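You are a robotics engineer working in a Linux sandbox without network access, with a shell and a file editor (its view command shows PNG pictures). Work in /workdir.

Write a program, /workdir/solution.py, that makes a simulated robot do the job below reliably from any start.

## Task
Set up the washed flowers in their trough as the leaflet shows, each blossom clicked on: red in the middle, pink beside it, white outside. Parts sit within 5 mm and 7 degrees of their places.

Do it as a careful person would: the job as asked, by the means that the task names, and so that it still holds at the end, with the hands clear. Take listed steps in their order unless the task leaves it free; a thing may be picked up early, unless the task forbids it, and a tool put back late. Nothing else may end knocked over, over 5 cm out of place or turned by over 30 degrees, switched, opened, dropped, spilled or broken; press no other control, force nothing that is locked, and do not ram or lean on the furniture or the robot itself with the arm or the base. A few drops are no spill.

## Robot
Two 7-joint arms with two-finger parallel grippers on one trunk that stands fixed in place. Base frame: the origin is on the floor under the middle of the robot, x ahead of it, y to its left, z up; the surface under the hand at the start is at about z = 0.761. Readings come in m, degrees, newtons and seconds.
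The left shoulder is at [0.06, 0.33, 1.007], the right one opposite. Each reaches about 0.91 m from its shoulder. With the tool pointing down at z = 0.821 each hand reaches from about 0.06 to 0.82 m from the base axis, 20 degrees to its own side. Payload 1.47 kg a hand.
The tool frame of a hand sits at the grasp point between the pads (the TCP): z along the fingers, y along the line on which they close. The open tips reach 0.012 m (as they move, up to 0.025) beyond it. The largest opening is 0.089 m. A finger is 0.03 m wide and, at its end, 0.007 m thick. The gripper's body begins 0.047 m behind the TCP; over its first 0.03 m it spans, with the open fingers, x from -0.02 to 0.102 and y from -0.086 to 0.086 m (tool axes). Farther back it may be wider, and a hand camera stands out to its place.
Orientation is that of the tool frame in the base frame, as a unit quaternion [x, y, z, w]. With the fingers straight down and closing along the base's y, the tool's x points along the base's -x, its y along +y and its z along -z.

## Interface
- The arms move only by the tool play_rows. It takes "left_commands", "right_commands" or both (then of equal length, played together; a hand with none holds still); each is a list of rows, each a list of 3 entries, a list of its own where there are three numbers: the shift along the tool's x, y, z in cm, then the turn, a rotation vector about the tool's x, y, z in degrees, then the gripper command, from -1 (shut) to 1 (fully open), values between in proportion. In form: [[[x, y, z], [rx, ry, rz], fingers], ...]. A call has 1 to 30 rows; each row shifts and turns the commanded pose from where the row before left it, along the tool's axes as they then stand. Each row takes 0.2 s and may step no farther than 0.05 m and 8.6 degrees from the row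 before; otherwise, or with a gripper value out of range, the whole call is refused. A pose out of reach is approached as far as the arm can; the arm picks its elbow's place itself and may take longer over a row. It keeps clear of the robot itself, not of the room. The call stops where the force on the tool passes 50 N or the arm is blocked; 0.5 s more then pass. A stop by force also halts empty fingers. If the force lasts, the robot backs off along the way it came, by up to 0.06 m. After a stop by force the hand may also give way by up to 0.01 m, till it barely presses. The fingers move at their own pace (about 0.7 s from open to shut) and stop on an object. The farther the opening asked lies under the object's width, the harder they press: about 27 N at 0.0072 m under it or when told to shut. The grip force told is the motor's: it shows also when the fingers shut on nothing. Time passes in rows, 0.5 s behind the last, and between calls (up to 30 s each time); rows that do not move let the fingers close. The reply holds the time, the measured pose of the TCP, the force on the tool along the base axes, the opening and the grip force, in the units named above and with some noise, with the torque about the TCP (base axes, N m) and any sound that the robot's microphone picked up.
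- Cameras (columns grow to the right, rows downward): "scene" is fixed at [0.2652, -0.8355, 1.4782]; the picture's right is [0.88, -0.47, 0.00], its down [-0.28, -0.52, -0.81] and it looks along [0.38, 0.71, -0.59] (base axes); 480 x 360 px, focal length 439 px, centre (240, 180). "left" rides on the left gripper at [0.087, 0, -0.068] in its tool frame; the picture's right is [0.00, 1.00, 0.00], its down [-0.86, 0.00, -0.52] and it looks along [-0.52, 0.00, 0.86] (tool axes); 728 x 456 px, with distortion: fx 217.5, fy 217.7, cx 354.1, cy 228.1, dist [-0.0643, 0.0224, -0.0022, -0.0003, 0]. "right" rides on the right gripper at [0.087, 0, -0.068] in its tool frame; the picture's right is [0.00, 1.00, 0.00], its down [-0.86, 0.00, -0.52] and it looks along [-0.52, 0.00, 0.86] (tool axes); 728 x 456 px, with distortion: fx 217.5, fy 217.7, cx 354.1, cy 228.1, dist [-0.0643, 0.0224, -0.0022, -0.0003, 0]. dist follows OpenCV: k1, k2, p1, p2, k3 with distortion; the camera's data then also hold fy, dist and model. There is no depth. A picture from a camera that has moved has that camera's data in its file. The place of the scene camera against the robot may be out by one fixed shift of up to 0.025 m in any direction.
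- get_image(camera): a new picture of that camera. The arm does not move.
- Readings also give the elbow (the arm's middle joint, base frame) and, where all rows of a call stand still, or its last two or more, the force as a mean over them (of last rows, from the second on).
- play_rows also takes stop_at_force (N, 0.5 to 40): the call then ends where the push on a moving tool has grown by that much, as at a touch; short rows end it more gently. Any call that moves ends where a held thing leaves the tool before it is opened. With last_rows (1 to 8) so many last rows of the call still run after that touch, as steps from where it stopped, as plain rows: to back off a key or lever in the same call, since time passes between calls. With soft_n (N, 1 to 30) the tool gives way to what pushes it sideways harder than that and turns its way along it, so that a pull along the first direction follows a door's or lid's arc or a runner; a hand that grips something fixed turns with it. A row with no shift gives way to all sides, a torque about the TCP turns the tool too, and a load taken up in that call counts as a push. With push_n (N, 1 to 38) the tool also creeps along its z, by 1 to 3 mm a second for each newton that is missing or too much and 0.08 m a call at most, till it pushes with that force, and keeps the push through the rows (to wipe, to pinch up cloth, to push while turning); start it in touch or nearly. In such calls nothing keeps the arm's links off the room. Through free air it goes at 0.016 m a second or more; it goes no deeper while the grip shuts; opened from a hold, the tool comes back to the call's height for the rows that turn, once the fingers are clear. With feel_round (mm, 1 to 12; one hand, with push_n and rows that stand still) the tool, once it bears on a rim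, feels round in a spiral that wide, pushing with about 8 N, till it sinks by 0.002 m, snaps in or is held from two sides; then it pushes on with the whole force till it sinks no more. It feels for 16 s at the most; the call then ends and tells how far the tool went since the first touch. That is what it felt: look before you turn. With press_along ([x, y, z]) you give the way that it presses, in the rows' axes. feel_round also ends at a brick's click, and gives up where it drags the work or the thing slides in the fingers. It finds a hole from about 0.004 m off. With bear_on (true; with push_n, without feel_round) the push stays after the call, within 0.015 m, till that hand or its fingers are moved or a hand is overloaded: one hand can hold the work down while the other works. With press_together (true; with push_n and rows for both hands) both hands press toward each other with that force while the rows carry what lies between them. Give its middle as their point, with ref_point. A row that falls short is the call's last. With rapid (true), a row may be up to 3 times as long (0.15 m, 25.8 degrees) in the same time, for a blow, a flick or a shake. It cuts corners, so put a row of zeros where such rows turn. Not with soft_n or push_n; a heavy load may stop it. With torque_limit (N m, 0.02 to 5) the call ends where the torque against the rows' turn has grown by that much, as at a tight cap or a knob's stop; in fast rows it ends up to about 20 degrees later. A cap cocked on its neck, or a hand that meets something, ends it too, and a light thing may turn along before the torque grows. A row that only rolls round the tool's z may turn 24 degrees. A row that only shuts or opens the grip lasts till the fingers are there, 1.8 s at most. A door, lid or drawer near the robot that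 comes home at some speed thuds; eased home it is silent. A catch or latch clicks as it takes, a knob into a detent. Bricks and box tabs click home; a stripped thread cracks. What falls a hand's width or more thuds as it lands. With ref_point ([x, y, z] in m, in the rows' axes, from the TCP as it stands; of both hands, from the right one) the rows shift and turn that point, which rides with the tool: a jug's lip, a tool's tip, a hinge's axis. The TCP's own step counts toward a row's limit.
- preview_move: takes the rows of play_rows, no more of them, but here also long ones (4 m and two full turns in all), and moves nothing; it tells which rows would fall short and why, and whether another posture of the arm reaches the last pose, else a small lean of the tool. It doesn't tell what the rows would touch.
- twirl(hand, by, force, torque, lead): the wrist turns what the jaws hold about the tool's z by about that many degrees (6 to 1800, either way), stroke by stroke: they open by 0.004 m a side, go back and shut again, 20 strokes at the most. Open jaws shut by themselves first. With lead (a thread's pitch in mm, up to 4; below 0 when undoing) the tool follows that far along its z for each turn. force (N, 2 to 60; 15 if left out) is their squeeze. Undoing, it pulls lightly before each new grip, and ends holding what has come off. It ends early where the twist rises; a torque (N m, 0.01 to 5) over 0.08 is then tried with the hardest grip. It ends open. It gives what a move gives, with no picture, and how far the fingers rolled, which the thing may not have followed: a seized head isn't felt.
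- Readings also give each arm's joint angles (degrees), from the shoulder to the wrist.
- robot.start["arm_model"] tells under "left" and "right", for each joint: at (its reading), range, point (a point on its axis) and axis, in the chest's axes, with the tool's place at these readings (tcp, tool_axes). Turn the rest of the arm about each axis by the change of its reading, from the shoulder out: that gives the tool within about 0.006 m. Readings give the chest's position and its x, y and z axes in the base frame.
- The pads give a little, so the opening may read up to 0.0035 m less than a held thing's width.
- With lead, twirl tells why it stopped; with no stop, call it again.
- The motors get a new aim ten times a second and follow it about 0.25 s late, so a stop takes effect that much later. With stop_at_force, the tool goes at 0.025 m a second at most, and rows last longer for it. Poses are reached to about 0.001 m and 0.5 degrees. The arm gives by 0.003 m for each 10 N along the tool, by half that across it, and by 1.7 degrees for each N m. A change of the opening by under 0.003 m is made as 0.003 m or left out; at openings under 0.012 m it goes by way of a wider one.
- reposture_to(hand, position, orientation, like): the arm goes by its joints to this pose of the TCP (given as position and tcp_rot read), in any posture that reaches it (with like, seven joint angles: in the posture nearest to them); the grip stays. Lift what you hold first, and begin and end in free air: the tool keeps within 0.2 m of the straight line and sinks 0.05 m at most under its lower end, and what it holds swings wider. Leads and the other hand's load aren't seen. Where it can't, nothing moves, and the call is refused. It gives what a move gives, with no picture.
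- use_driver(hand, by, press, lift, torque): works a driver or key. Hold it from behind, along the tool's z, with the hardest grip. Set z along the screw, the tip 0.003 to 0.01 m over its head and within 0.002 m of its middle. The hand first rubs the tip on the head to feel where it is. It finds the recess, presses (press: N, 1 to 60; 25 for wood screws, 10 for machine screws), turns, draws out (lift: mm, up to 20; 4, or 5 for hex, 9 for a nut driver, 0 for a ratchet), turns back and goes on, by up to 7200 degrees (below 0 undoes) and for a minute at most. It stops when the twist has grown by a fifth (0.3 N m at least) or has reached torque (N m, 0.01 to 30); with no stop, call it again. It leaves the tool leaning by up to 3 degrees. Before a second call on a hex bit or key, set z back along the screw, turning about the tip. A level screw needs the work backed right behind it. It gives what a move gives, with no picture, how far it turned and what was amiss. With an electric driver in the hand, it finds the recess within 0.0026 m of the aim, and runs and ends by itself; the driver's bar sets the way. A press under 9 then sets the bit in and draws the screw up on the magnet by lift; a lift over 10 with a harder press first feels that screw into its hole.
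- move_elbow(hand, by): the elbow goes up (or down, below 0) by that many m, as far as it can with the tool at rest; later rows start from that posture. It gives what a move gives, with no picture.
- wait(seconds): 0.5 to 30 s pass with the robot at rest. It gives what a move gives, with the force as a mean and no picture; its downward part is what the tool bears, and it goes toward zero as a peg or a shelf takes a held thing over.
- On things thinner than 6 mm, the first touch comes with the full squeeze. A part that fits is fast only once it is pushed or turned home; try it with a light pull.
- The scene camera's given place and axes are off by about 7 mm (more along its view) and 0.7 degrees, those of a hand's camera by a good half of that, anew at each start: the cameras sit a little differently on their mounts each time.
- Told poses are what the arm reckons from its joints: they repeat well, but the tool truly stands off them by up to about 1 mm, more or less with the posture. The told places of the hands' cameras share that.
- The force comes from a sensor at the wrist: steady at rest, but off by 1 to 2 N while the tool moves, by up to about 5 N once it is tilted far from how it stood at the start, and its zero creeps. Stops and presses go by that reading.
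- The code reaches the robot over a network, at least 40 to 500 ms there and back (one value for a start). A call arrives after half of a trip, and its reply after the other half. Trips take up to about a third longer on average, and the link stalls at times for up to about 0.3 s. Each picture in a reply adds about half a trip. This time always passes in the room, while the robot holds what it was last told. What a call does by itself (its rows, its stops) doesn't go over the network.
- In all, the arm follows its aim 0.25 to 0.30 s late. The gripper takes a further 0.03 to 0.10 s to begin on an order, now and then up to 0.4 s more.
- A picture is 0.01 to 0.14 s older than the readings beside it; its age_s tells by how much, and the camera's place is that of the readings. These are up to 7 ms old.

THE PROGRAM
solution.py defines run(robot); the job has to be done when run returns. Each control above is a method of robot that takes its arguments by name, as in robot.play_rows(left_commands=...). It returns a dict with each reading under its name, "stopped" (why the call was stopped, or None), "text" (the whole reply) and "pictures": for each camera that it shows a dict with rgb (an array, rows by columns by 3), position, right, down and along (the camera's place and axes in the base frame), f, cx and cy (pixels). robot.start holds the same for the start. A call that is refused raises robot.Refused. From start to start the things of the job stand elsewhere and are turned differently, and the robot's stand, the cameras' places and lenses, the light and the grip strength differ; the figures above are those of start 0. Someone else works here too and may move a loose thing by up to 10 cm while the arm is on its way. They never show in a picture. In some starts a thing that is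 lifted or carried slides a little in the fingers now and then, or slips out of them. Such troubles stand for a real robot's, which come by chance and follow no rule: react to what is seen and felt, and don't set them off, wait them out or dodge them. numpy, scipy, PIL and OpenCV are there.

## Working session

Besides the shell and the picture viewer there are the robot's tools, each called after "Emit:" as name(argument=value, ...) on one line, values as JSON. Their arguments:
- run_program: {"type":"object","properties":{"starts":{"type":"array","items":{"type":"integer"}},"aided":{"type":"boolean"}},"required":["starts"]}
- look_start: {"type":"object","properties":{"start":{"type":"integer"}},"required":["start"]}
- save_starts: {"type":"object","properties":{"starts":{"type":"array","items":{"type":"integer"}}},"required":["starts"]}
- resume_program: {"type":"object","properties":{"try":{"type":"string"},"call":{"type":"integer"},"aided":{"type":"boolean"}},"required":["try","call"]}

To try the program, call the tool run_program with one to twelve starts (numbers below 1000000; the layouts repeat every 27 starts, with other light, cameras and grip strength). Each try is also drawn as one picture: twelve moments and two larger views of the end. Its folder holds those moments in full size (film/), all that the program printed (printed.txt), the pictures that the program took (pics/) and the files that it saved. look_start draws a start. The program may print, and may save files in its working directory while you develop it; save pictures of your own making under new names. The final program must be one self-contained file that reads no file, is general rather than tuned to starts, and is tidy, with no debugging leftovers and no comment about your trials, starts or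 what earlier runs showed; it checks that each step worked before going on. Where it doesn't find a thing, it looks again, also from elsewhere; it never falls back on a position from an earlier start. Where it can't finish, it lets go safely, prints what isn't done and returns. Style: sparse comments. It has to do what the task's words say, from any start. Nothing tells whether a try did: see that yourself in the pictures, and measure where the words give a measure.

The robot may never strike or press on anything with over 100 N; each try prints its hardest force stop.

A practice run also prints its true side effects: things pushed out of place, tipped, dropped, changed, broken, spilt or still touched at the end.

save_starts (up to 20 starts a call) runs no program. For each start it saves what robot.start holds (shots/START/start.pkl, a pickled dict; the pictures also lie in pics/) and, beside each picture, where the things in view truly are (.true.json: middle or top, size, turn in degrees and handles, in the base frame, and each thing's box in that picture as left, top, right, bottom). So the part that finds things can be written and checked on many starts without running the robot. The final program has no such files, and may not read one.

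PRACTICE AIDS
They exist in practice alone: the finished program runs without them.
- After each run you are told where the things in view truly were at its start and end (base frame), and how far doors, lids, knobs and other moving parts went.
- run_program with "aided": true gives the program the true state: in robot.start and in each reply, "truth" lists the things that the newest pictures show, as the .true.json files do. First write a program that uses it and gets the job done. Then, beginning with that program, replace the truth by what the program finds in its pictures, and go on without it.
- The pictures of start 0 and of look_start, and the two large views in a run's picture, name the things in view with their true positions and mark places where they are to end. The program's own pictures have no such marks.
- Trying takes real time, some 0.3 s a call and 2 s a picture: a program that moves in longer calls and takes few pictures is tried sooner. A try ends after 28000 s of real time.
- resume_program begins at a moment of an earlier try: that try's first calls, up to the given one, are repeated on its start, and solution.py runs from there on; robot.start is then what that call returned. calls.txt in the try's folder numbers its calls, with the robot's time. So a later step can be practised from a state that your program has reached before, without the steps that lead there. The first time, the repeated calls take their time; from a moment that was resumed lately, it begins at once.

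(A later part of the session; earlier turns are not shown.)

```bash
cd /workdir && ls && wc -l src/*.py && cat src/60_job.py
```

```text
b.sh
ba.pkl
cal.pkl
cl.py
dev_log.py
e.py
ed.py
exp1.py
exp2.py
exp3.py
fv.py
mem.log
mont.py
mv.py
mv0.py
n.sh
o0
o1
off.py
ortho0.py
pics
probe.py
runs
s.sh
shots
solution.py
src
start0
t1.py
t10.py
t11.py
t12.py
t13.py
t14.py
t15.py
t16.py
t17.py
t18.py
t2.py
t3.py
t4.py
t5.py
t6.py
t7.py
t8.py
t9.py
t_all.py
t_ba.py
t_det.py
t_dim.py
t_f.py
t_reach.py
t_st.py
t_st2.py
tr.py
up.py
v
  161 src/10_geometry.py
  294 src/20_arm.py
  240 src/30_view.py
   68 src/35_calib.py
  354 src/40_parts.py
  144 src/50_grips.py
  527 src/60_job.py
 1788 total
# ---------------------------------------------------------------- the job

def block(x, y, z):
    low, high = MM * np.transpose([x, y, z])
    return pose(position=(low + high) / 2), (high - low) / 2


SURFACE = 0.761
TROUGH_FLOOR = 6 * MM
STEM_SLIDE = 20 * MM  # a stem that is let go this far above its seat slides home by itself
STEM_SAG = 0.14
FURNITURE = [
    block((-205, 700), (-700, 590), (-90, -8)), block((-185, 65), (-380, 380), (-8, 0)),  # table, board
    block((22, 28), (-93, 93), (0, 45)), block((-28, -22), (-93, 93), (0, 45)),  # trough
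    block((-28, 28), (87, 93), (0, 45)), block((-28, 28), (-93, -87), (0, 45)),
    block((27, 34), (-65, 65), (0, 8)), block((-34, -27), (-65, 65), (0, 8)),  # its cleats
    block((-18, 18), (92, 99), (0, 8)), block((-18, 18), (-99, -92), (0, 8)),
    *[(pose(position=centre), half) for centre, half in RACKS],
    *[(pose(position=peg), np.array([3, 3, 5]) * MM) for peg in PEGS],
    block((82, 88), (-122, 153), (-8, 17)), block((82, 420), (147, 153), (-8, 17)),  # tray
    block((82, 420), (-122, -116), (-8, 17)), block((82, 420), (-122, 153), (-8, -4)),
    block((160, 295), (-20, 120), (-8, 22)), block((330, 430), (-100, 0), (-8, 265)),  # cloth, bottle
    (pose(turn(Y, 20), (0.225, -0.36, 0.11)), np.array([0.085, 0.225, 0.15])),  # leaflet
    block((-400, 700), (605, 900), (-700, 1200))]  # wardrobe
DOME = np.array([turn(Z, heading) @ turn(Y, -rise) @ X for rise in range(8, 89, 10)
                 for heading in np.arange(0, 360, 12 / np.cos(np.radians(rise)))])
# Each is a spot on the bench, the camera's distance, and the tool's heading and lean.
SIGHTS = {"left": [((0, 0, 0.045), 0.2, 5, -8), ((-0.05, 0, 0.02), 0.26, 5, 30), ((-0.12, 0.2, 0), 0.29, 10, -10),
                   ((0.02, 0.2, 0), 0.29, 10, -10), ((-0.05, 0.33, 0), 0.29, 30, 0), ((-0.05, 0.3, 0), 0.29, -100, -5),
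                   ((-0.05, 0.1, 0), 0.29, -80, 5)],
          "right": [((0, 0, 0.045), 0.2, -5, -8), ((-0.06, -0.28, 0.02), 0.28, -15, -10),
                    ((-0.08, -0.27, 0.02), 0.26, -70, 45), ((-0.06, -0.27, 0.02), 0.26, -20, 47),
                    ((-0.06, -0.25, 0.02), 0.26, 35, 47), ((-0.07, -0.25, 0.02), 0.27, 85, 47),
                    ((-0.05, -0.1, 0.02), 0.26, 80, 5), ((-0.08, -0.33, 0), 0.29, 140, -5)]}
PLACES = ["middle", "inner left", "inner right", "outer left", "outer right"]
COLOURS = ["red", "pink", "pink", "white", "white"]
TRIES = 7


class Job:
    def __init__(self, robot):
        readings = dict(robot.start)
        self.arms = self.left, self.right = Arm(robot, "left", readings), Arm(robot, "right", readings)
        self.left.other, self.right.other = self.right, self.left
        self.bench = self.holder = self.origin = None
        self.loose, self.planted, self.crowned, self.decoys = [], {}, {}, []
        self.random = np.random.default_rng(0)
        self.setbacks = 0

    def world(self, *without):
        if self.bench is None:
            return Obstacles([block((250, 1400), (-1000, 1000), (0, 900)), block((700, 1400), (-1000, 1000), (0, 1050))])
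        parts = [self.holder, *self.loose, *self.planted.values(), *self.crowned.values()]
        return Obstacles([(self.bench @ frame, half) for frame, half in FURNITURE],
                         [part.balls for part in parts if part and part not in without])

    def whim(self, *shape):
        """Noise that makes a repeated attempt differ from the one that failed."""
        return self.random.uniform(-1, 1, shape) * min(self.setbacks, 2) / 2

    # ------------------------------------------------------------ moving and looking

    def go(self, arm, targets, costs=None):
        """Goes to the handiest of the targets, by default the earliest; False if none can be had."""
        world = self.world()
        joints, strain = arm.reachable(targets, world.plus(arm.other.space()))
        costs = strain + (0.15 * np.arange(len(targets)) if costs is None else costs)
        return any(arm.travel(targets[i], joints[i], world) for i in np.argsort(costs)[:5] if np.isfinite(costs[i]))

    def park(self, arm):
        side = 1 if arm is self.left else -1
        return self.go(arm, [pose(turn(Z, side * heading) @ DOWN, (0.42, side * 0.4, z))
                             for z in (1.04, 1.12) for heading in (50, 130, -70)])

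    def approach(self, arm, reach):
        ends = [reach.joints, arm.kinematics.solve([reach.tool], [reach.joints], 10)[0][0]]
        crowded = Obstacles(groups=arm.other.balls()).gap(arm.balls(ends)).min() < 0.04
        if crowded or not arm.travel(reach.hover, reach.joints, self.world()):
            if not (self.park(arm.other) and arm.travel(reach.hover, reach.joints, self.world())):
                raise Setback(f"the {arm.side} arm has no clear way")
        deepest = shifted(reach.tool, -STEM_SLIDE * Z)
        arm.claim = np.vstack([*arm.balls(ends), *moved_balls(np.array([deepest, raised(deepest, -0.05)]), BODY_BALLS)])

    def hiders(self, arm, *subjects):
        return self.world(*subjects).plus(moved_balls(arm.other.frame, hand_balls(arm.other.width)))

    def look(self, arm, *subjects):
        view = arm.look()
        view.hiders = self.hiders(arm, *subjects)
        return view

    def overlook(self, arm, spot, distance, heading, lean):
        heading += np.degrees(np.arctan2(self.bench[1, 0], self.bench[0, 0])) + 15 * self.whim()
        spot = apply(self.bench, spot + self.whim(3) * [0.05, 0.05, 0])
        targets = [viewpoint(spot, far * distance, heading + swerve, lean + more)
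                   for far, more in ((1, 0), (1, 12), (1.3, 0), (1, 25), (1.3, 20), (1.7, 12)) for swerve in (0, 15, -15)]
        return [arm.look()] if self.go(arm, targets) else []

    def peer(self, arm, spots, axis, rises, earlier, subject):
        """Looks at the spots from close by, from a side about the axis that the earlier views have not had."""
        hiders, target, distance = self.hiders(arm, subject).padded(4 * MM), spots.mean(0), 0.17
        rise = np.degrees(np.arcsin(DOME @ axis))
        costs = ((rise - np.clip(rise, *rises)) / 10) ** 2 + 2 * np.abs(DOME[:, 2] - 0.8) + self.whim(len(DOME))
        costs += [8 * hiders.hide(target + distance * way, spots).mean() for way in DOME]
        for view in earlier:
            costs += 3 * np.maximum(0, np.abs(unit(across(DOME, axis)) @ unit(across(view.position - target, axis))) - 0.45)
        eye = inverse(axis_pose(LENS, SIGHT))
        for count, batch in enumerate(np.split(np.argsort(costs)[:72], 6)):
            if count == 1 and not arm.other.held:
                self.park(arm.other)
            world = self.world().plus(arm.other.space())
            options = [(costs[i] + 3 * (far - 1), axis_pose(target + far * distance * DOME[i], -DOME[i])
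                        @ pose(turn(Z, roll)) @ eye) for i in batch for far in (1, 1.2, 1.45) for roll in range(0, 360, 40)]
            prices, tools = map(np.array, zip(*options))
            order = np.argsort(prices)
            clear = order[world.gap(moved_balls(tools[order], hand_balls(arm.width))) > 0.014][:100]
            if len(clear) and self.go(arm, tools[clear], prices[clear]):
                return self.look(arm, subject)
        raise Setback(f"the {arm.side} camera has no clear view")

    def inspect(self, arm, part, views=()):
        """Measures a part from two sides; False if it is not there."""
        views = list(views)
        while True:
            if len(views) > 1:
                fit = part.refit(views)
                if pinned_down(fit, apart=30 if len(views) < 4 else 8) and (fit.support > 0.6 or len(views) > 2):
                    part.frame = fit.frame
                    return True
                if len(views) > 3 or len(views) > 2 and not fit.views:
                    return False
            views.append(self.peer(arm, apply(part.frame, part.marks), part.frame[:3, 2], part.rises, views, part))

    # ------------------------------------------------------------ surveying

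    def tour(self, arm, with_fingers=False):
        self.clear_hand(arm)
        self.clear_hand(arm.other)
        self.park(arm.other)
        arm.grip(SLIM_OPENING)
        views = self.overlook(arm, *SIGHTS[arm.side][0])
        if with_fingers:
            for opening in (FULL_OPENING, 0.02):
                arm.grip(opening)
                views.append(arm.look())
            arm.grip(SLIM_OPENING)
        return views + [view for sight in SIGHTS[arm.side][1:] for view in self.overlook(arm, *sight)]

    def get_bearings(self):
        self.bench = None
        self.park(self.right)
        spot = np.array([0.58, 0.12, SURFACE]) + self.whim(3) * [0.08, 0.15, 0]
        self.go(self.left, [viewpoint(spot, 0.39, heading, lean) for lean in (5, 20) for heading in (5, 20)])
        self.bench = find_bench(self.left.look(), SURFACE)
        if self.bench is None:
            raise Setback("the trough was not found")
        tours = {arm: self.tour(arm, with_fingers=True) for arm in self.arms}
        for arm, views in tours.items():
            calibrate(arm, views)
            balance(arm, views, self.bench)
        views = [view for views in tours.values() for view in views if view.opening < 0.015]
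        fit = Fit(self.bench, trough_outline, [view for view in views if norm(view.position - self.bench[:3, 3]) < 0.37],
                  "light", [6, 6, 8, 0, 0, 2])
        if not pinned_down(fit):
            raise Setback("the trough was not seen clearly")
        self.bench = fit.frame
        self.take_stock(views)

    def survey(self):
        self.take_stock(self.tour(self.left) + self.tour(self.right))

    def rooms(self, views):
        """How far each view sees at each pixel, with the flowers that are in place blotted out."""
        rooms = {}
        for view in views:
            view.hiders = self.world()
            rooms[view] = view.room(0.5)
            for part in (*self.planted.values(), *self.crowned.values()):
                view.blot(rooms[view], grown(part.balls, 2 * MM))
        return rooms

    def take_stock(self, views):
        """Finds the parts that are still loose."""
        self.loose = []
        floor = plan_grid(self.bench, (-0.3, 0.3), (-0.56, 0.58), 0, 4 * MM)
        if not self.holder:
            self.spot_holder(self.rooms(views), floor)
        rooms = self.rooms(views)
        if len(self.planted) < 5:
            cloud = cloud_of("stem_like", rooms, floor, np.r_[-4:50:5, 55:170:12] * MM)
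            for stem in find_stems(rooms, cloud, 5 - len(self.planted)):
                slots = [slot for slot in range(5) if self.holder and self.stands_in(stem, slot)]
                self.planted.update({slot: PlantedStem(stem) for slot in slots})
                self.loose += [] if slots else [Stem(stem)]
        self.spot_blossoms(rooms, floor)

    def spot_holder(self, rooms, floor):
        frame = find_holder(rooms, cloud_of("holder_like", rooms, floor, np.arange(4, 120, 6) * MM))
        if frame is not None and self.is_seated(frame):
            self.holder = SeatedHolder(SeatedHolder(self.holder_seat).refit(nearest(rooms, frame)).frame)
        elif frame is not None:
            self.loose.append(Holder(frame))

    def spot_blossoms(self, rooms, floor):
        def trust(entry):
            score, frame = entry
            socket = Fit(frame, socket_outline, nearest(rooms, frame), "green", [3, 3, 3, 5, 5, 0], 6 * MM)
            stems = [part for part in self.loose if part.name == "stem" and off_axis(frame[:3, 3], part.frame, 0, 160) < 0.02]
            decoys = [decoy for decoy in self.decoys if norm(decoy - along(frame, 20)) < 0.025]
            return score + 0.5 * socket.support - 0.4 * len(stems + decoys)

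        wanted, found = [colour for slot, colour in enumerate(COLOURS) if slot not in self.crowned], []
        likely = [entry for entry in find_blossoms(rooms, floor, self.world()) if entry[0] > 0.75]
        for _, frame in sorted(likely, key=trust, reverse=True):
            colour = petal_colour(frame, rooms)
            if colour in wanted and all(norm(along(frame, 20) - along(other.frame, 20)) > 0.032 for other in found):
                wanted.remove(colour)
                found.append(Blossom(frame, colour))
        self.loose += found

    # ------------------------------------------------------------ planning

    def plan_to(self, goals, part, styles, arms, slack):
        """The cheapest way to bring the part to one of the goals, the earlier the better."""
        world, best = self.world(part), Plan()
        for arm in sorted(arms, key=lambda arm: norm(part.frame[:3, 3] - arm.kinematics.points[0])):
            for cost, variants in sorted(styles, key=lambda style: style[0]):
                cost += 1 + self.whim()
                pick = best_reach(arm, part, part.frame, variants, world, slack=slack) if cost + 1 < best.cost else Reach()
                for rank, goal in enumerate(goals):
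                    if cost + pick.cost + rank < best.cost:
                        put = best_reach(arm, part, goal, [(0, pick.grip)], world, part.lead)
                        best = cheapest([best, Plan(cost + pick.cost + rank + put.cost, part, arm, pick, put, slack)])
        return best

    def free_places(self, part):
        """For each way that the part can rest, the roomiest place in front of the trough."""
        things = self.world(part)
        things.boxes = things.boxes[2:]
        spots = np.array(list(product((-0.135, -0.11, -0.085), np.arange(-0.3, 0.31, 0.03))))
        places = []
        for rank, rest in enumerate(part.rests):
            frames = np.array([self.bench @ flat_pose(x, y, 0, 0) @ rest for x, y in spots])
            room = things.gap(moved_balls(frames, part.shape))
            costs = 0.3 * rank + 3 * np.abs(frames[:, 1, 3]) - 100 * np.minimum(room, 0.04) + self.whim(len(spots))
            if room[costs.argmin()] > 5 * MM:
                places.append((costs.min(), frames[costs.argmin()]))
        return [frame for _, frame in sorted(places, key=lambda place: place[0])]

    def plan_aside(self, part, arms, slack):
        plan = self.plan_to(self.free_places(part), part, part.rough_styles, arms, slack)
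        plan.aside = True
        return plan

    def choose(self, parts, goal):
        """A plan for one of the parts, or for moving aside a part that is awkward or in the way."""
        covers = {part: [other for other in self.loose if isinstance(other, Stem) and other is not part
                         and part.lies_under(other)] for part in parts}
        free = [part for part in parts if not covers[part]]
        covered = [part for part in parts if covers[part]]
        on_top = [other for other in self.loose if other not in parts and any(other in c for c in covers.values())]
        beside = [other for other in self.loose if other not in parts
                  and Obstacles(groups=[part.balls for part in parts]).gap(other.balls) < 0.03]
        for slack, (fitting, moving) in product((0, 2, 5), ((free, free + on_top), (covered, covered + beside))):
            plan = cheapest(self.plan_to([goal], part, part.styles, self.arms, slack) for part in fitting)
            if not plan.part:
                plan = cheapest(self.plan_aside(part, self.arms, slack) for part in moving)
            if plan.part:
                return plan
        raise Setback(f"the {parts[0].name} cannot be gripped")

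    # ------------------------------------------------------------ handling

    def fetch(self, name, goal):
        """Picks up a loose part of that name and holds it over the goal; gives the arm."""
        for _ in range(4):
            if not any(part.name == name for part in self.loose):
                self.survey()
            parts = [part for part in self.loose if part.name == name]
            if not parts:
                raise Setback(f"no {name} was found")
            plan = self.choose(parts, goal)
            part, arm = plan.part, plan.arm
            if Obstacles(groups=arm.other.balls()).gap(part.balls) < 0.15:
                self.park(arm.other)
            arm.grip(min(part.opening, 0.03))
            if not self.inspect(arm, part):
                self.decoys.append(along(part.frame, 20))
                raise Setback(f"the {part.name} is not where it was seen")
            planner = partial(self.plan_aside, part) if plan.aside else partial(self.plan_to, [goal], part, part.styles)
            plan = planner([arm], plan.slack + 1)
            if plan.part:
                self.take(arm, part, plan.pick)
                self.approach(arm, plan.put)
                if not plan.aside:
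                    return arm
                self.set_down(arm, plan.put)
        raise Setback(f"the {name} could not be picked up")

    def take(self, arm, part, pick):
        arm.grip(part.opening)
        self.approach(arm, pick)
        if not part.shown_in(self.look(arm, part)):
            raise Setback(f"the {part.name} is no longer under the hand")
        arm.line(pick.tool, 4 * MM, stop_at_force=7)
        if norm(arm.frame[:3, 3] - pick.tool[:3, 3]) < 5 * MM:
            arm.grip(0)
        if not part.widths[0] < arm.width < part.widths[1]:
            arm.grip(part.opening)
            arm.line(pick.hover, 0.01)
            raise Setback(f"the fingers did not get hold of the {part.name}")
        self.loose.remove(part)
        arm.hold(part, part.frame)
        self.origin = Reach(0, arm.aim, shifted(arm.aim, 0.07 * Z), pick.joints)
        arm.line(self.origin.hover, 0.01)

    def let_go(self, arm):
        part, arm.held.frame = arm.held, arm.load
        arm.held = None
        arm.grip(part.opening)
        arm.line(raised(arm.aim, -0.05), 0.01)
        arm.claim = np.zeros((0, 4))
        return part

    def set_down(self, arm, put):
        arm.line(shifted(put.tool, -2 * MM * Z), 3 * MM, stop_at_force=4)
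        self.loose.append(self.let_go(arm))

    def recover(self):
        """Puts down whatever is held and lifts the hands clear."""
        for arm in self.arms:
            arm.claim = np.zeros((0, 4))
            for _ in range(2):
                try:
                    self.clear_hand(arm)
                    break
                except Setback as setback:
                    print(f"While clearing the {arm.side} hand, {setback}.")

    def clear_hand(self, arm):
        arm.check_hold()
        if arm.held:
            part, variants = arm.held, [(0, inverse(arm.grasp))]
            puts = (best_reach(arm, part, place, variants, self.world(), part.lead) for place in self.free_places(part))
            put = next((put for put in puts if np.isfinite(put.cost)), self.origin)
            self.approach(arm, put)
            self.set_down(arm, put)
        elif arm.opening == 0:
            arm.grip(0.02)
            arm.line(raised(arm.aim, -0.05), 0.01)

    # ------------------------------------------------------------ fitting

    def align(self, arm, base, goal, measure, spots, rises, gap):
        """Lines the held part up `gap` over its seat, both as the cameras see them; gives that seat.

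        `measure(held frame, base frame, views)` fits the held part and the thing that takes it."""
        subject, base = (base, base.frame) if isinstance(base, Part) else (None, base)
        seat, watchers = inverse(base) @ goal, [] if isinstance(arm.held, Blossom) else [arm]
        for again in range(3):
            views, fits = [self.look(watcher, subject) for watcher in watchers + [arm.other][:again]], ()
            while len(views) < 2 or not pinned_down(*(fits := measure(arm.load, base, views))):
                if len(views) > 4:
                    raise Setback(f"the {arm.held.name} and its seat were not seen clearly")
                views.append(self.peer(arm.other, spots, goal[:3, 2], rises, views, subject))
                arm.check_hold()
            sound = [view for view in fits[0].views if view in fits[1].views]
            held, base = (fit.frame for fit in (fits if sound == views else measure(arm.load, base, sound)))
            arm.hold(arm.held, held)
            shift, twist = step_between(held, raised(base @ seat, gap))
            if norm(twist) > 25:
                raise Setback(f"the {arm.held.name} has turned in the fingers")
            arm.carry(raised(base @ seat, max(gap, gap - shift[2])), 4 * MM)
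            arm.carry(raised(base @ seat, gap), 4 * MM)
            if norm(shift[:2]) < (2 if watchers else 6) * MM and norm(twist) < 6:
                break
        return base @ seat

    def lower(self, arm, seat, height, force=4):
        """Lowers the held part toward its seat until it touches; gives its height over the seat."""
        arm.carry(raised(seat, height), 1.4 * MM, stop_at_force=force)
        return step_between(seat, arm.load)[0][2]

    @property
    def holder_seat(self):
        return raised(self.bench, TROUGH_FLOOR)

    def is_seated(self, holder):
        return norm(holder[:3, 3] - self.holder_seat[:3, 3]) < 5 * MM and angle(holder[:3, 2], Z) < 3

    def stem_seat(self, slot, sag=0.0):
        """A stem's frame at the bottom of its tube; once let go, it leans farther by the share STEM_SAG."""
        return self.holder.frame @ raised(pose(turn(X, -(1 + sag) * TUBE_LEANS[slot]), MOUTHS[slot]), -BORE_DEPTH)

    def stands_in(self, stem, slot):
        return norm(along(stem, 40, 160) - along(self.stem_seat(slot, STEM_SAG), 40, 160), axis=1).max() < 9 * MM

    def slip_in(self, arm, seat):
        """Dips one end of the holder into the trough, feels for the end wall and lays it flat; False if it catches."""
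        end = seat[:3, 1] * np.sign(seat[:3, 1] @ (arm.kinematics.points[0] - seat[:3, 3]))
        entry = axis_pose(seat[:3, 3] + 0.0385 * Z - 5 * MM * end, Z + 0.16 * end, seat[:3, 0])
        arm.carry(raised(entry, 0.022), 2 * MM)
        if self.lower(arm, entry, 0) > 3 * MM:
            return False
        arm.carry(shifted(entry, 8.5 * MM * end), MM, stop_at_force=3)
        arm.carry(shifted(arm.load, -0.02 * Z - 0.5 * MM * end), 1.4 * MM, stop_at_force=10)
        if step_between(arm.load, entry)[0][2] < 0.015:
            return False
        seat = shifted(seat, across(arm.load[:3, 3] - seat[:3, 3], Z))
        return any(self.lower(arm, seat, -MM, force) < 7 * MM for force in (5, 10))

    def seat_holder(self):
        def measure(holder, bench, views):
            fit = Fit(holder, holder_outline, views, "dark", [3, 3, 3, 4, 4, 1.5], 0.06)
            hiders = Obstacles(groups=[moved_balls(fit.frame, HOLDER_BALLS)])
            return fit, Fit(bench, trough_outline, views, "light", [0.7, 0.7, 0.4, 0, 0, 0.3], 0.045, hiders)

        arm = self.fetch("holder", self.holder_seat)
        goal = raised(arm.load, -Holder.lead)
        spots = apply(self.bench, border(0.051 * Z, RIM, 2 * MM)[::12])
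        for aside in (0, 1.3, -1.3, 2.6, -2.6):
            seat = self.align(arm, self.bench, goal, measure, spots, (30, 50), Holder.lead)
            self.park(arm.other)
            if self.slip_in(arm, shifted(seat, aside * MM * self.bench[:3, 0])):
                break
            arm.carry(shifted(arm.load, (seat[2, 3] + Holder.lead - arm.load[2, 3]) * Z), 4 * MM)
            arm.carry(raised(seat, Holder.lead), 4 * MM)
        else:
            raise Setback("the holder does not go into the trough")
        self.let_go(arm)
        holder = SeatedHolder(self.holder_seat)
        self.loose.append(holder)
        if not (self.inspect(arm, holder, [self.look(a, holder) for a in self.arms]) and self.is_seated(holder.frame)):
            raise Setback("the holder does not sit in the trough")
        self.holder = self.loose.pop()

    def plant(self, slot):
        def measure(stem, holder, views):
            return (Fit(stem, partial(foot_outline, top=45), views, "green", [4, 4, 6, 5, 5, 0], 0.035),
                    Fit(holder, holder_outline, views, "dark", [1.5, 1.5, 1.5, 0.4, 0.4, 0.6], 0.06))

        arm = self.fetch("stem", raised(self.stem_seat(slot), STEM_SLIDE))
        goal = raised(arm.load, -Stem.lead - STEM_SLIDE)
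        for _ in range(3):
            seat = self.align(arm, self.holder, goal, measure, along(goal, *range(34, 80, 6)), (10, 30), 0.047)
            height = self.lower(arm, seat, STEM_SLIDE)
            if height > 0.028:
                arm.feel(-seat[:3, 2], 3, 8)
                height = self.lower(arm, seat, STEM_SLIDE)
            if height < 0.028:
                break
            arm.carry(raised(seat, 0.055), 5 * MM)
        else:
            raise Setback("the stem does not go into its tube")
        self.lower(arm, seat, next((h for h in np.arange(0, height, 2 * MM) if self.world().gap(moved_balls(
            raised(seat, h) @ inverse(arm.grasp), hand_balls(Stem.opening))) > 2 * MM), height))
        self.let_go(arm)
        stem = PlantedStem(self.stem_seat(slot, STEM_SAG))
        self.loose.append(stem)
        if not (self.inspect(arm, stem, [self.look(a, stem) for a in self.arms]) and self.stands_in(stem.frame, slot)):
            raise Setback("the stem does not stand in its tube")
        self.planted[slot] = self.loose.pop()

    def crown(self, slot):
        def measure(blossom, stem, views):
            fit = Fit(blossom, socket_outline, views, "green", [4, 4, 4, 6, 6, 0], 0.01)
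            hiders = Obstacles(groups=[moved_balls(fit.frame, BLOSSOM_BALLS)])
            return fit, Fit(stem, pin_outline, views, "green", [2.5, 2.5, 1.5, 0, 0, 0], hiders=hiders)

        stem = self.planted[slot]
        arm = self.fetch(f"{COLOURS[slot]} blossom", raised(stem.frame, STEM_LENGTH - PIN_LENGTH))
        goal, arm.heard = raised(arm.load, -Blossom.lead), ""
        for _ in range(3):
            seat = self.align(arm, stem, goal, measure, along(goal, -6, 2, 10, 18, 26, 34), (-15, 12), 0.018)
            if self.lower(arm, seat, -3 * MM) > 6 * MM:
                arm.feel(-seat[:3, 2], 4, 10)
            for force in (12, 24, 36):
                if "snap" not in arm.heard and step_between(seat, arm.load)[0][2] < 6 * MM:
                    self.lower(arm, seat, -(3 + force / 3) * MM, force)
            if "snap" in arm.heard:
                break
            arm.carry(raised(seat, 0.024), 4 * MM)
        else:
            raise Setback("the blossom does not click on")
        arm.carry(raised(seat, step_between(seat, arm.load)[0][2]), 2 * MM)
        self.crowned[slot] = self.let_go(arm)

    # ------------------------------------------------------------ the whole

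    def steps_left(self):
        steps = [("holder in the trough", self.seat_holder)] * (not self.holder)
        steps += [(f"{PLACES[slot]} stem", partial(self.plant, slot)) for slot in range(5) if slot not in self.planted]
        return steps + [(f"{PLACES[slot]} {COLOURS[slot]} blossom", partial(self.crown, slot))
                        for slot in range(5) if slot not in self.crowned]

    def work(self):
        oriented = False
        while self.steps_left() and self.setbacks < TRIES:
            try:
                if not oriented:
                    self.get_bearings()
                    oriented = True
                elif self.setbacks:
                    self.survey()
                for name, step in self.steps_left()[:1]:
                    step()
                    print(f"Done: {name}.")
                self.setbacks = 0
            except Setback as setback:
                print(f"Setback: {setback}.")
                self.setbacks += 1
                self.recover()

    def withdraw(self):
        for arm in self.arms * 2:
            try:
                self.park(arm)
            except Setback as setback:
                print(f"While withdrawing, {setback}.")


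def run(robot):
    job = Job(robot)
    job.work()
    job.withdraw()
    left = [name for name, _ in job.steps_left()]
    print(f"Not done: {', '.join(left)}." if left else "The flowers are set up.")
```

```bash
cd /workdir && cat src/10_geometry.py src/20_arm.py
```

```text
"""Builds the flower arrangement: holder into the trough, five stems, then five blossoms."""
from functools import cached_property, partial
from itertools import combinations, product

import cv2
import numpy as np
from scipy import ndimage
from scipy.optimize import least_squares
from scipy.spatial.distance import cdist
from scipy.spatial.transform import Rotation

MM, FAR = 0.001, 0.2
X, Y, Z = np.eye(3)
DOWN = np.diag([-1.0, 1.0, -1.0])
norm = np.linalg.norm


class Setback(Exception):
    """A step did not work out; it may be tried again."""


# ---------------------------------------------------------------- geometry

def unit(v):
    v = np.asarray(v, float)
    return v / np.maximum(norm(v, axis=-1, keepdims=True), 1e-12)


def across(v, axis):
    return v - np.sum(v * axis, -1, keepdims=True) * axis


def angle(a, b):
    return np.degrees(np.arccos(np.clip(unit(a) @ unit(b), -1, 1)))


def turn(axis, degrees):
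    return Rotation.from_rotvec(np.radians(degrees) * axis).as_matrix()


def pose(rotation=np.eye(3), position=(0, 0, 0)):
    frame = np.eye(4)
    frame[:3, :3], frame[:3, 3] = rotation, position
    return frame


def flat_pose(x, y, z, yaw):
    return pose(turn(Z, yaw), (x, y, z))


def axis_pose(position, axis, towards=X):
    """A frame with its z along the axis and its x as near to `towards` as can be."""
    z = unit(axis)
    x = across(towards, z)
    x = unit(x if norm(x) > 0.05 else across(np.roll(towards, 1), z))
    return pose(np.column_stack([x, np.cross(z, x), z]), position)


def inverse(frame):
    return pose(frame[:3, :3].T, -frame[:3, :3].T @ frame[:3, 3])


def apply(frame, points):
    origin = frame[:3, 3] if frame.ndim == 2 else frame[..., None, :3, 3]
    return np.asarray(points, float) @ np.swapaxes(frame[..., :3, :3], -1, -2) + origin


def shifted(frame, by):
    return pose(frame[:3, :3], frame[:3, 3] + by)


def nudged(frame, steps):
    """Moves a frame along its own axes; a step is three millimetres and three degrees."""
    steps = np.asarray(steps, float)
    moves = np.tile(np.eye(4), (*steps.shape[:-1], 1, 1))
    moves.reshape(-1, 4, 4)[:, :3, :3] = Rotation.from_rotvec(steps.reshape(-1, 6)[:, 3:], degrees=True).as_matrix()
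    moves[..., :3, 3] = steps[..., :3] * MM
    return frame @ moves


def raised(frame, by):
    return shifted(frame, by * frame[:3, 2])


def step_between(a, b):
    change = inverse(a) @ b
    return change[:3, 3], Rotation.from_matrix(change[:3, :3]).as_rotvec(degrees=True)


def balls_along(a, b, radius, count):
    return np.column_stack([np.linspace(a, b, count), np.full(count, radius)])


def moved_balls(frames, balls):
    centres = apply(frames, balls[:, :3])
    return np.concatenate([centres, np.broadcast_to(balls[:, 3:], (*centres.shape[:-1], 1))], -1)


def grown(balls, by):
    return balls + [0, 0, 0, by]


def batches(items, size=4000):
    return (items[first:first + size] for first in range(0, len(items), size))


class Obstacles:
    """Boxes (frame, half sizes) and groups of balls (x, y, z, radius)."""

    def __init__(self, boxes=(), groups=()):
        self.boxes, self.groups = list(boxes), list(groups)

    def around(self, point, radius):
        """Only the obstacles that come within the radius of the point."""
        ball = np.array([(*point, radius)])
        return Obstacles([box for box in self.boxes if Obstacles([box]).gap(ball) < 0],
                         [group for group in self.groups if Obstacles(groups=[group]).gap(ball) < 0])

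    def padded(self, by):
        return Obstacles(self.boxes, [grown(group, by) for group in self.groups])

    def plus(self, *groups):
        return Obstacles(self.boxes, [*self.groups, *groups])

    def gaps(self, balls):
        """How far each of the balls stays from the obstacles, up to FAR."""
        flat = balls.reshape(-1, 4)
        gap = np.full(len(flat), FAR)
        for frame, half in self.boxes:
            outside = np.abs(apply(inverse(frame), flat[:, :3]).T) - half[:, None]
            gap = np.minimum(gap, norm(np.maximum(outside, 0), axis=0) + np.minimum(outside.max(0), 0) - flat[:, 3])
        for group in self.groups:
            middle = group[:, :3].mean(0)
            size = (norm(group[:, :3] - middle, axis=1) + group[:, 3]).max()
            for near in batches(np.flatnonzero(norm(flat[:, :3] - middle, axis=1) - size - flat[:, 3] < gap)):
                gap[near] = np.minimum(gap[near], (cdist(flat[near, :3], group[:, :3]) - group[:, 3]).min(1) - flat[near, 3])
        return gap.reshape(balls.shape[:-1])

    def gap(self, balls):
        return self.gaps(balls).min(-1)

    def ranges(self, eye, rays):
        """How far each ray gets from the eye."""
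        ranges = np.full(len(rays), 9.0)
        for group in self.groups:
            centres = group[:, :3] - eye
            grazing = np.sqrt(np.abs((centres ** 2).sum(1) - group[:, 3] ** 2))
            for batch in batches(np.arange(len(rays))):
                ahead = rays[batch] @ centres.T
                ranges[batch] = np.minimum(ranges[batch], np.where(ahead > grazing, ahead, 9).min(1))
        for frame, half in self.boxes:
            start, way = apply(inverse(frame), eye), frame[:3, :3].T @ rays.T + 1e-12
            middle, spread = -start[:, None] / way, half[:, None] / np.abs(way)
            enter, leave = (middle - spread).max(0), (middle + spread).min(0)
            ranges = np.minimum(ranges, np.where((enter > 0) & (enter < leave), enter, 9))
        return ranges

    def hide(self, eye, points):
        return self.ranges(eye, unit(points - eye)) < norm(points - eye, axis=-1) - 4 * MM


# ---------------------------------------------------------------- arms

FULL_OPENING, SLIM_OPENING = 0.0888, 0.013
LENS = np.array([0.087, 0.0, -0.068])
SIGHT = unit([-0.26, 0, 0.97])
LINK_RADII = [0.115, 0.095] + [0.072] * 7
ELBOW_DRIFTS = np.outer((-14, 14), (1, 0, -1, 0, 0, 0, 0))


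def tip_reach(opening):
    """How far the finger tips stand beyond the TCP; the fingers swing on 55 mm links."""
    return np.sqrt(0.055 ** 2 - (opening / 2 - 0.009) ** 2) - 0.030


def finger_balls(opening):
    half, tip, balls = opening / 2 / MM, tip_reach(opening) / MM, []
    for side in (-1, 1):
        balls += [(x, side * (half + 3.5), tip - back, 3.5) for x in np.linspace(-13, 13, 6) for back in (3, 8)]
        balls += [(x, side * (half + 6.5), tip - back, 6.5) for x in (-10, 0, 10) for back in (15, 25, 36)]
        balls += [(0, side * (half + out), tip - back, 11) for out, back in ((11, 52), (23, 66), (34, 76))]
    return np.array(balls) * MM


BODY_BALLS = MM * np.array(
    [(x, y, -55, 9) for x in (-14, 14) for y in (-42, -21, 0, 21, 42)]
    + [(0, y, -75, 27) for y in (-25, 0, 25)] + [(0, y, -110, 34) for y in (-16, 16)]
    + [(0, 0, z, 46) for z in (-150, -200, -250)] + [(-40, 0, z, 22) for z in (-88, -106)]
    + [(94, y, -79, 19) for y in (-8, 8)] + [(50, 0, -108, 10), (68, 0, -96, 10)], float)


def hand_balls(opening):
    return np.vstack([finger_balls(opening), BODY_BALLS])


class Kinematics:
    def __init__(self, start, side):
        model = start["arm_model"][side]
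        chest = pose(np.array(start["chest axes"]).T, start["chest position"])
        self.zero, self.range = np.array(model["at"]), np.array(model["range"])
        self.points = apply(chest, model["point"])
        self.axes = unit(np.array(model["axis"]) @ chest[:3, :3].T)
        self.tool = chest @ pose(np.array(model["tool_axes"]).T, model["tcp"])

    def forward(self, joints):
        """Tool frames, joint points and joint axes for rows of joint angles."""
        change = np.radians(np.atleast_2d(joints) - self.zero)
        frames = np.tile(np.eye(4), (len(change), 1, 1))
        points, axes = [], []
        for by, point, axis in zip(change.T, self.points, self.axes):
            points.append(frames[:, :3, :3] @ point + frames[:, :3, 3])
            axes.append(frames[:, :3, :3] @ axis)
            cross, by = np.cross(np.eye(3), axis), by[:, None, None]
            link = np.tile(np.eye(4), (len(change), 1, 1))
            link[:, :3, :3] += np.sin(by) * cross + (1 - np.cos(by)) * (cross @ cross)
            link[:, :3, 3] = point - link[:, :3, :3] @ point
            frames = frames @ link
        return frames @ self.tool, np.stack(points, 1), np.stack(axes, 1)

    def solve(self, targets, seeds, rounds=30):
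        """Joint angles for the targets, and each posture's strain (infinite where it fails)."""
        targets, joints = np.array(targets), np.array(seeds, float)
        for _ in range(rounds):
            frames, points, axes = self.forward(joints)
            twist = Rotation.from_matrix(targets[:, :3, :3] @ frames[:, :3, :3].transpose(0, 2, 1)).as_rotvec()
            error = np.hstack([4 * (targets[:, :3, 3] - frames[:, :3, 3]), twist])
            effect = np.concatenate([4 * np.cross(axes, frames[:, None, :3, 3] - points), axes], 2)
            square = effect.transpose(0, 2, 1) @ effect
            step = np.degrees(effect @ np.linalg.solve(square + 2e-3 * np.eye(6), error[..., None]))[..., 0]
            joints += step / np.maximum(1, np.abs(step).max(1, keepdims=True) / 25)
        middle = self.range.mean(1)
        joints = (joints - middle + 180) % 360 - 180 + middle
        room = np.minimum(joints - self.range[:, 0], self.range[:, 1] - joints).min(1)
        agility = np.sqrt(np.maximum(np.linalg.eigvalsh(square)[:, 0], 0))
        elbow = points[:, 3, 2] - points[:, 0, 2]
        strain = (np.maximum(0, 25 - room) / 15 + np.maximum(0, 0.25 - agility) * 10
                  + np.maximum(0, 0.2 - elbow) * 6)
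        return joints, np.where((norm(error, axis=1) < 2e-3) & (room > 5) & (agility > 0.06), strain, np.inf)

    def postures(self, targets):
        """Solves each target from several elbow and wrist postures; one row for each target."""
        targets = np.array(targets)
        way = targets[:, :3, 3] - 0.25 * targets[:, :3, 2] - self.points[0]
        heading = np.degrees(np.arctan2(way[:, 1], way[:, 0])) * np.sign(self.axes[0, 2])
        arms = [(0, 10, 0), (-50, 35, 50), (50, 30, -50), (60, -30, -60)]
        wrists = [(0, 60, 0), (0, 60, 170), (90, 50, 90), (-90, 50, -90)]
        seeds = np.tile(np.array([(*a, 105, *w) for a in arms for w in wrists], float), (len(targets), 1, 1))
        seeds[..., 0] += heading[:, None]
        joints, strain = self.solve(np.repeat(targets, seeds.shape[1], 0), seeds.reshape(-1, 7))
        strain = strain + np.abs(joints[:, 2]) / 150 + (joints[:, 5] < 0) * 0.5
        return joints.reshape(seeds.shape), strain.reshape(seeds.shape[:2])

    def balls(self, joints, carried):
        """The arm and what its tool frame carries, for rows of joint angles."""
        frames, points, _ = self.forward(joints)
        links = np.concatenate([np.linspace(points[:, 1], points[:, 3], 4, axis=1),
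                                np.linspace(points[:, 3], points[:, 5], 6, axis=1)[:, 1:]], 1)
        return np.concatenate([moved_balls(frames, carried), np.insert(links, 3, LINK_RADII, axis=2)], 1)


class Arm:
    def __init__(self, robot, side, readings):
        self.robot, self.side, self.readings = robot, side, readings
        self.kinematics = Kinematics(robot.start, side)
        self.aim = self.frame
        self.opening = self.width
        self.lens_fix = np.eye(4)
        self.mounts = []
        self.tint = np.ones(3, np.float32)
        self.held = self.grasp = self.other = None
        self.claim = np.zeros((0, 4))
        self.heard = ""

    def reading(self, name):
        return np.array(self.readings[f"{self.side}_{name}"], float)

    @property
    def frame(self):
        return pose(Rotation.from_quat(self.reading("tcp_rot")).as_matrix(), self.reading("position"))

    @property
    def mount(self):
        """The camera's told place in the tool frame."""
        middle = np.median(self.mounts, 0)
        return pose(Rotation.from_matrix(middle[:3, :3]).as_matrix(), middle[:3, 3])

    @property
    def joints(self):
        return self.reading("joint angles")

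    @property
    def width(self):
        return float(self.reading("width"))

    def balls(self, joints=None, opening=None):
        carried = hand_balls(opening or self.width)
        if self.held:
            carried = np.vstack([carried, moved_balls(self.grasp, self.held.shape)])
        return self.kinematics.balls(self.joints if joints is None else joints, carried)

    def space(self):
        """What the other arm has to keep out of."""
        return grown(np.vstack([self.balls()[0], self.claim]), 0.01)

    def hold(self, part, frame):
        self.held, self.grasp = part, inverse(self.aim) @ frame

    @property
    def load(self):
        return self.aim @ self.grasp

    def check_hold(self):
        if self.held and self.width < self.held.widths[0]:
            name, self.held = self.held.name, None
            raise Setback(f"the {name} slipped out of the fingers")

    def call(self, control, **arguments):
        try:
            return control(**arguments)
        except self.robot.Refused as refusal:
            self.aim = self.frame
            raise Setback(f"the robot refused a call ({refusal})")

    def look(self):
        view = View(self.call(self.robot.get_image, camera=self.side)["pictures"][self.side], self)
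        self.mounts.append(view.mount)
        return view

    def play(self, rows, **options):
        reply = self.call(self.robot.play_rows, **{f"{self.side}_commands": rows}, **options)
        self.note(reply, reply["stopped"] or "push_n" in options)

    def note(self, reply, off_course):
        self.readings.update(reply)
        self.heard += str(reply.get("heard", ""))
        if off_course:
            self.aim = self.frame
        self.check_hold()

    def row(self, shift=(0, 0, 0), twist=(0, 0, 0)):
        fingers = float(np.clip(2 * self.opening / FULL_OPENING - 1, -1, 1))
        return [[100 * float(v) for v in shift], [float(v) for v in twist], fingers]

    def grip(self, opening):
        self.opening = opening
        self.play([self.row()] * 2)

    def line(self, target, pace=0.02, **options):
        """Moves straight to the target, by `pace` metres a row."""
        shift, twist = step_between(self.aim, target)
        count = int(np.clip(np.ceil(max(norm(shift) / pace, norm(twist) / 5)), 1, 30))
        rows = [self.row(Rotation.from_rotvec(-twist * i / count, degrees=True).apply(shift / count), twist / count)
                for i in range(count)]
        self.aim = target
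        self.play(rows, **options)
        short = norm(step_between(self.frame, self.aim)[0])
        if short > 4 * MM:
            self.aim = self.frame
        if short > 12 * MM:
            raise Setback(f"the {self.side} arm fell short")

    def carry(self, frame, pace, **options):
        """Moves the held part straight to the frame."""
        self.line(frame @ inverse(self.grasp), pace, **options)

    def feel(self, direction, millimetres, force):
        """Presses along the direction, feeling round for a hole."""
        self.play([self.row()] * 5, push_n=force, feel_round=millimetres, press_along=(direction @ self.aim[:3, :3]).tolist())

    def reachable(self, targets, world, margin=0.012, opening=None):
        """The best clear posture for each target, and its cost."""
        joints, cost = self.kinematics.postures(targets)
        cost = cost + (np.abs(joints - self.joints) @ [1, 1, 1, 1, 1, 1, 0.4]) / 350
        for batch in batches(np.argwhere(np.isfinite(cost)), 200):
            batch = tuple(batch.T)
            cost[batch] += np.where(world.gap(self.balls(joints[batch], opening)) > margin, 0, np.inf)
        best = cost.argmin(1)
        return joints[np.arange(len(best)), best], cost.min(1)

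    def path_test(self, goal, world, margin, balls=slice(None)):
        """A test of whether a joint-space leg keeps clear of the world and of the other arm.

        A ball that is closer than the margin here or at the goal may stay that close."""
        other = Obstacles(groups=grown(self.other.balls(), 0.01))

        def gaps(joints):
            tested = self.balls(joints)[:, balls]
            return np.minimum(world.gaps(tested), other.gaps(tested))

        wanted = np.minimum(margin, gaps([self.joints, goal]).min(0) - 0.002)

        def clear(a, b):
            path = np.linspace(a, b, int(np.abs(b - a).max() / 3) + 3)
            return (gaps(path[len(path) // 8::4]) > wanted).all() and (gaps(path) > wanted).all()

        return clear

    def route(self, goal, clear):
        """Joint-space waypoints from here to the goal, or None."""
        start, random = self.joints, np.random.default_rng(0)
        if clear(start, goal):
            return [start, goal]
        for shares, spread in product(([0.5], [0.0, 1.0], [0.0, 0.5, 1.0]), (0.08, 0.16)):
            seeds = np.tile([start + share * (goal - start) for share in shares], (16, 1))
            targets = self.kinematics.forward(seeds)[0]
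            detours = spread * random.uniform((-1.2, -0.8, 0), (0.3, 0.8, 1.4), (len(seeds), 3))
            targets[:, :3, 3] += detours
            vias = self.kinematics.solve(targets, seeds, 12)[0]
            vias = np.clip(vias, *(self.kinematics.range + [6, -6]).T).reshape(16, -1, 7)
            for index in np.argsort(norm(detours.reshape(16, -1), axis=1)):
                path = [start, *vias[index], goal]
                if all(clear(a, b) for a, b in zip(path, path[1:])):
                    return path
        return None

    def swing(self, start, end, clear, target=None, halvings=5):
        """Follows a leg in pieces that are nearly straight and stay clear even if the arm picks another elbow place."""
        frames = self.kinematics.forward(np.linspace(self.joints, end, 9))[0]
        bulge = frames[:, :3, 3] - np.linspace(frames[0, :3, 3], frames[-1, :3, 3], 9)
        target = frames[-1] if target is None else target
        ends = [end, *self.kinematics.solve([target] * 2, end + ELBOW_DRIFTS, 8)[0]]
        straight = norm(bulge, axis=1).max() < 0.1 and bulge[:, 2].min() > -0.03
        if not halvings or straight and all(clear(self.joints, joints) for joints in ends):
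            try:
                return self.reposture(end, target)
            except self.robot.Refused as refusal:
                if not halvings:
                    raise Setback(f"a move was refused ({refusal})")
        self.swing(start, (start + end) / 2, clear, None, halvings - 1)
        self.swing((start + end) / 2, end, clear, target, halvings - 1)

    def reposture(self, joints, target):
        reply = self.robot.reposture_to(hand=self.side, position=target[:3, 3].tolist(), like=joints.tolist(),
                                        orientation=Rotation.from_matrix(target[:3, :3]).as_quat().tolist())
        self.aim = target
        self.note(reply, reply["stopped"])
        if reply["stopped"]:
            raise Setback(f"a move was stopped ({reply['stopped']})")

    def travel(self, target, joints, world):
        """Goes to the target in the given posture; False if there is no clear way."""
        path = self.route(joints, self.path_test(joints, world, 0.018))
        if path:
            clear = self.path_test(joints, world, 0.011, slice(-len(LINK_RADII)))
            for start, end in zip(path, path[1:]):
                self.swing(start, end, clear, target if end is joints else None)
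        return bool(path)


def viewpoint(target, distance, heading, lean):
    """A tool frame that shows the target above the fingers; `lean` tips the tool forward."""
    rotation = turn(Z, heading) @ DOWN @ turn(Y, -lean)
    return pose(rotation, target - rotation @ (LENS + distance * SIGHT))
```

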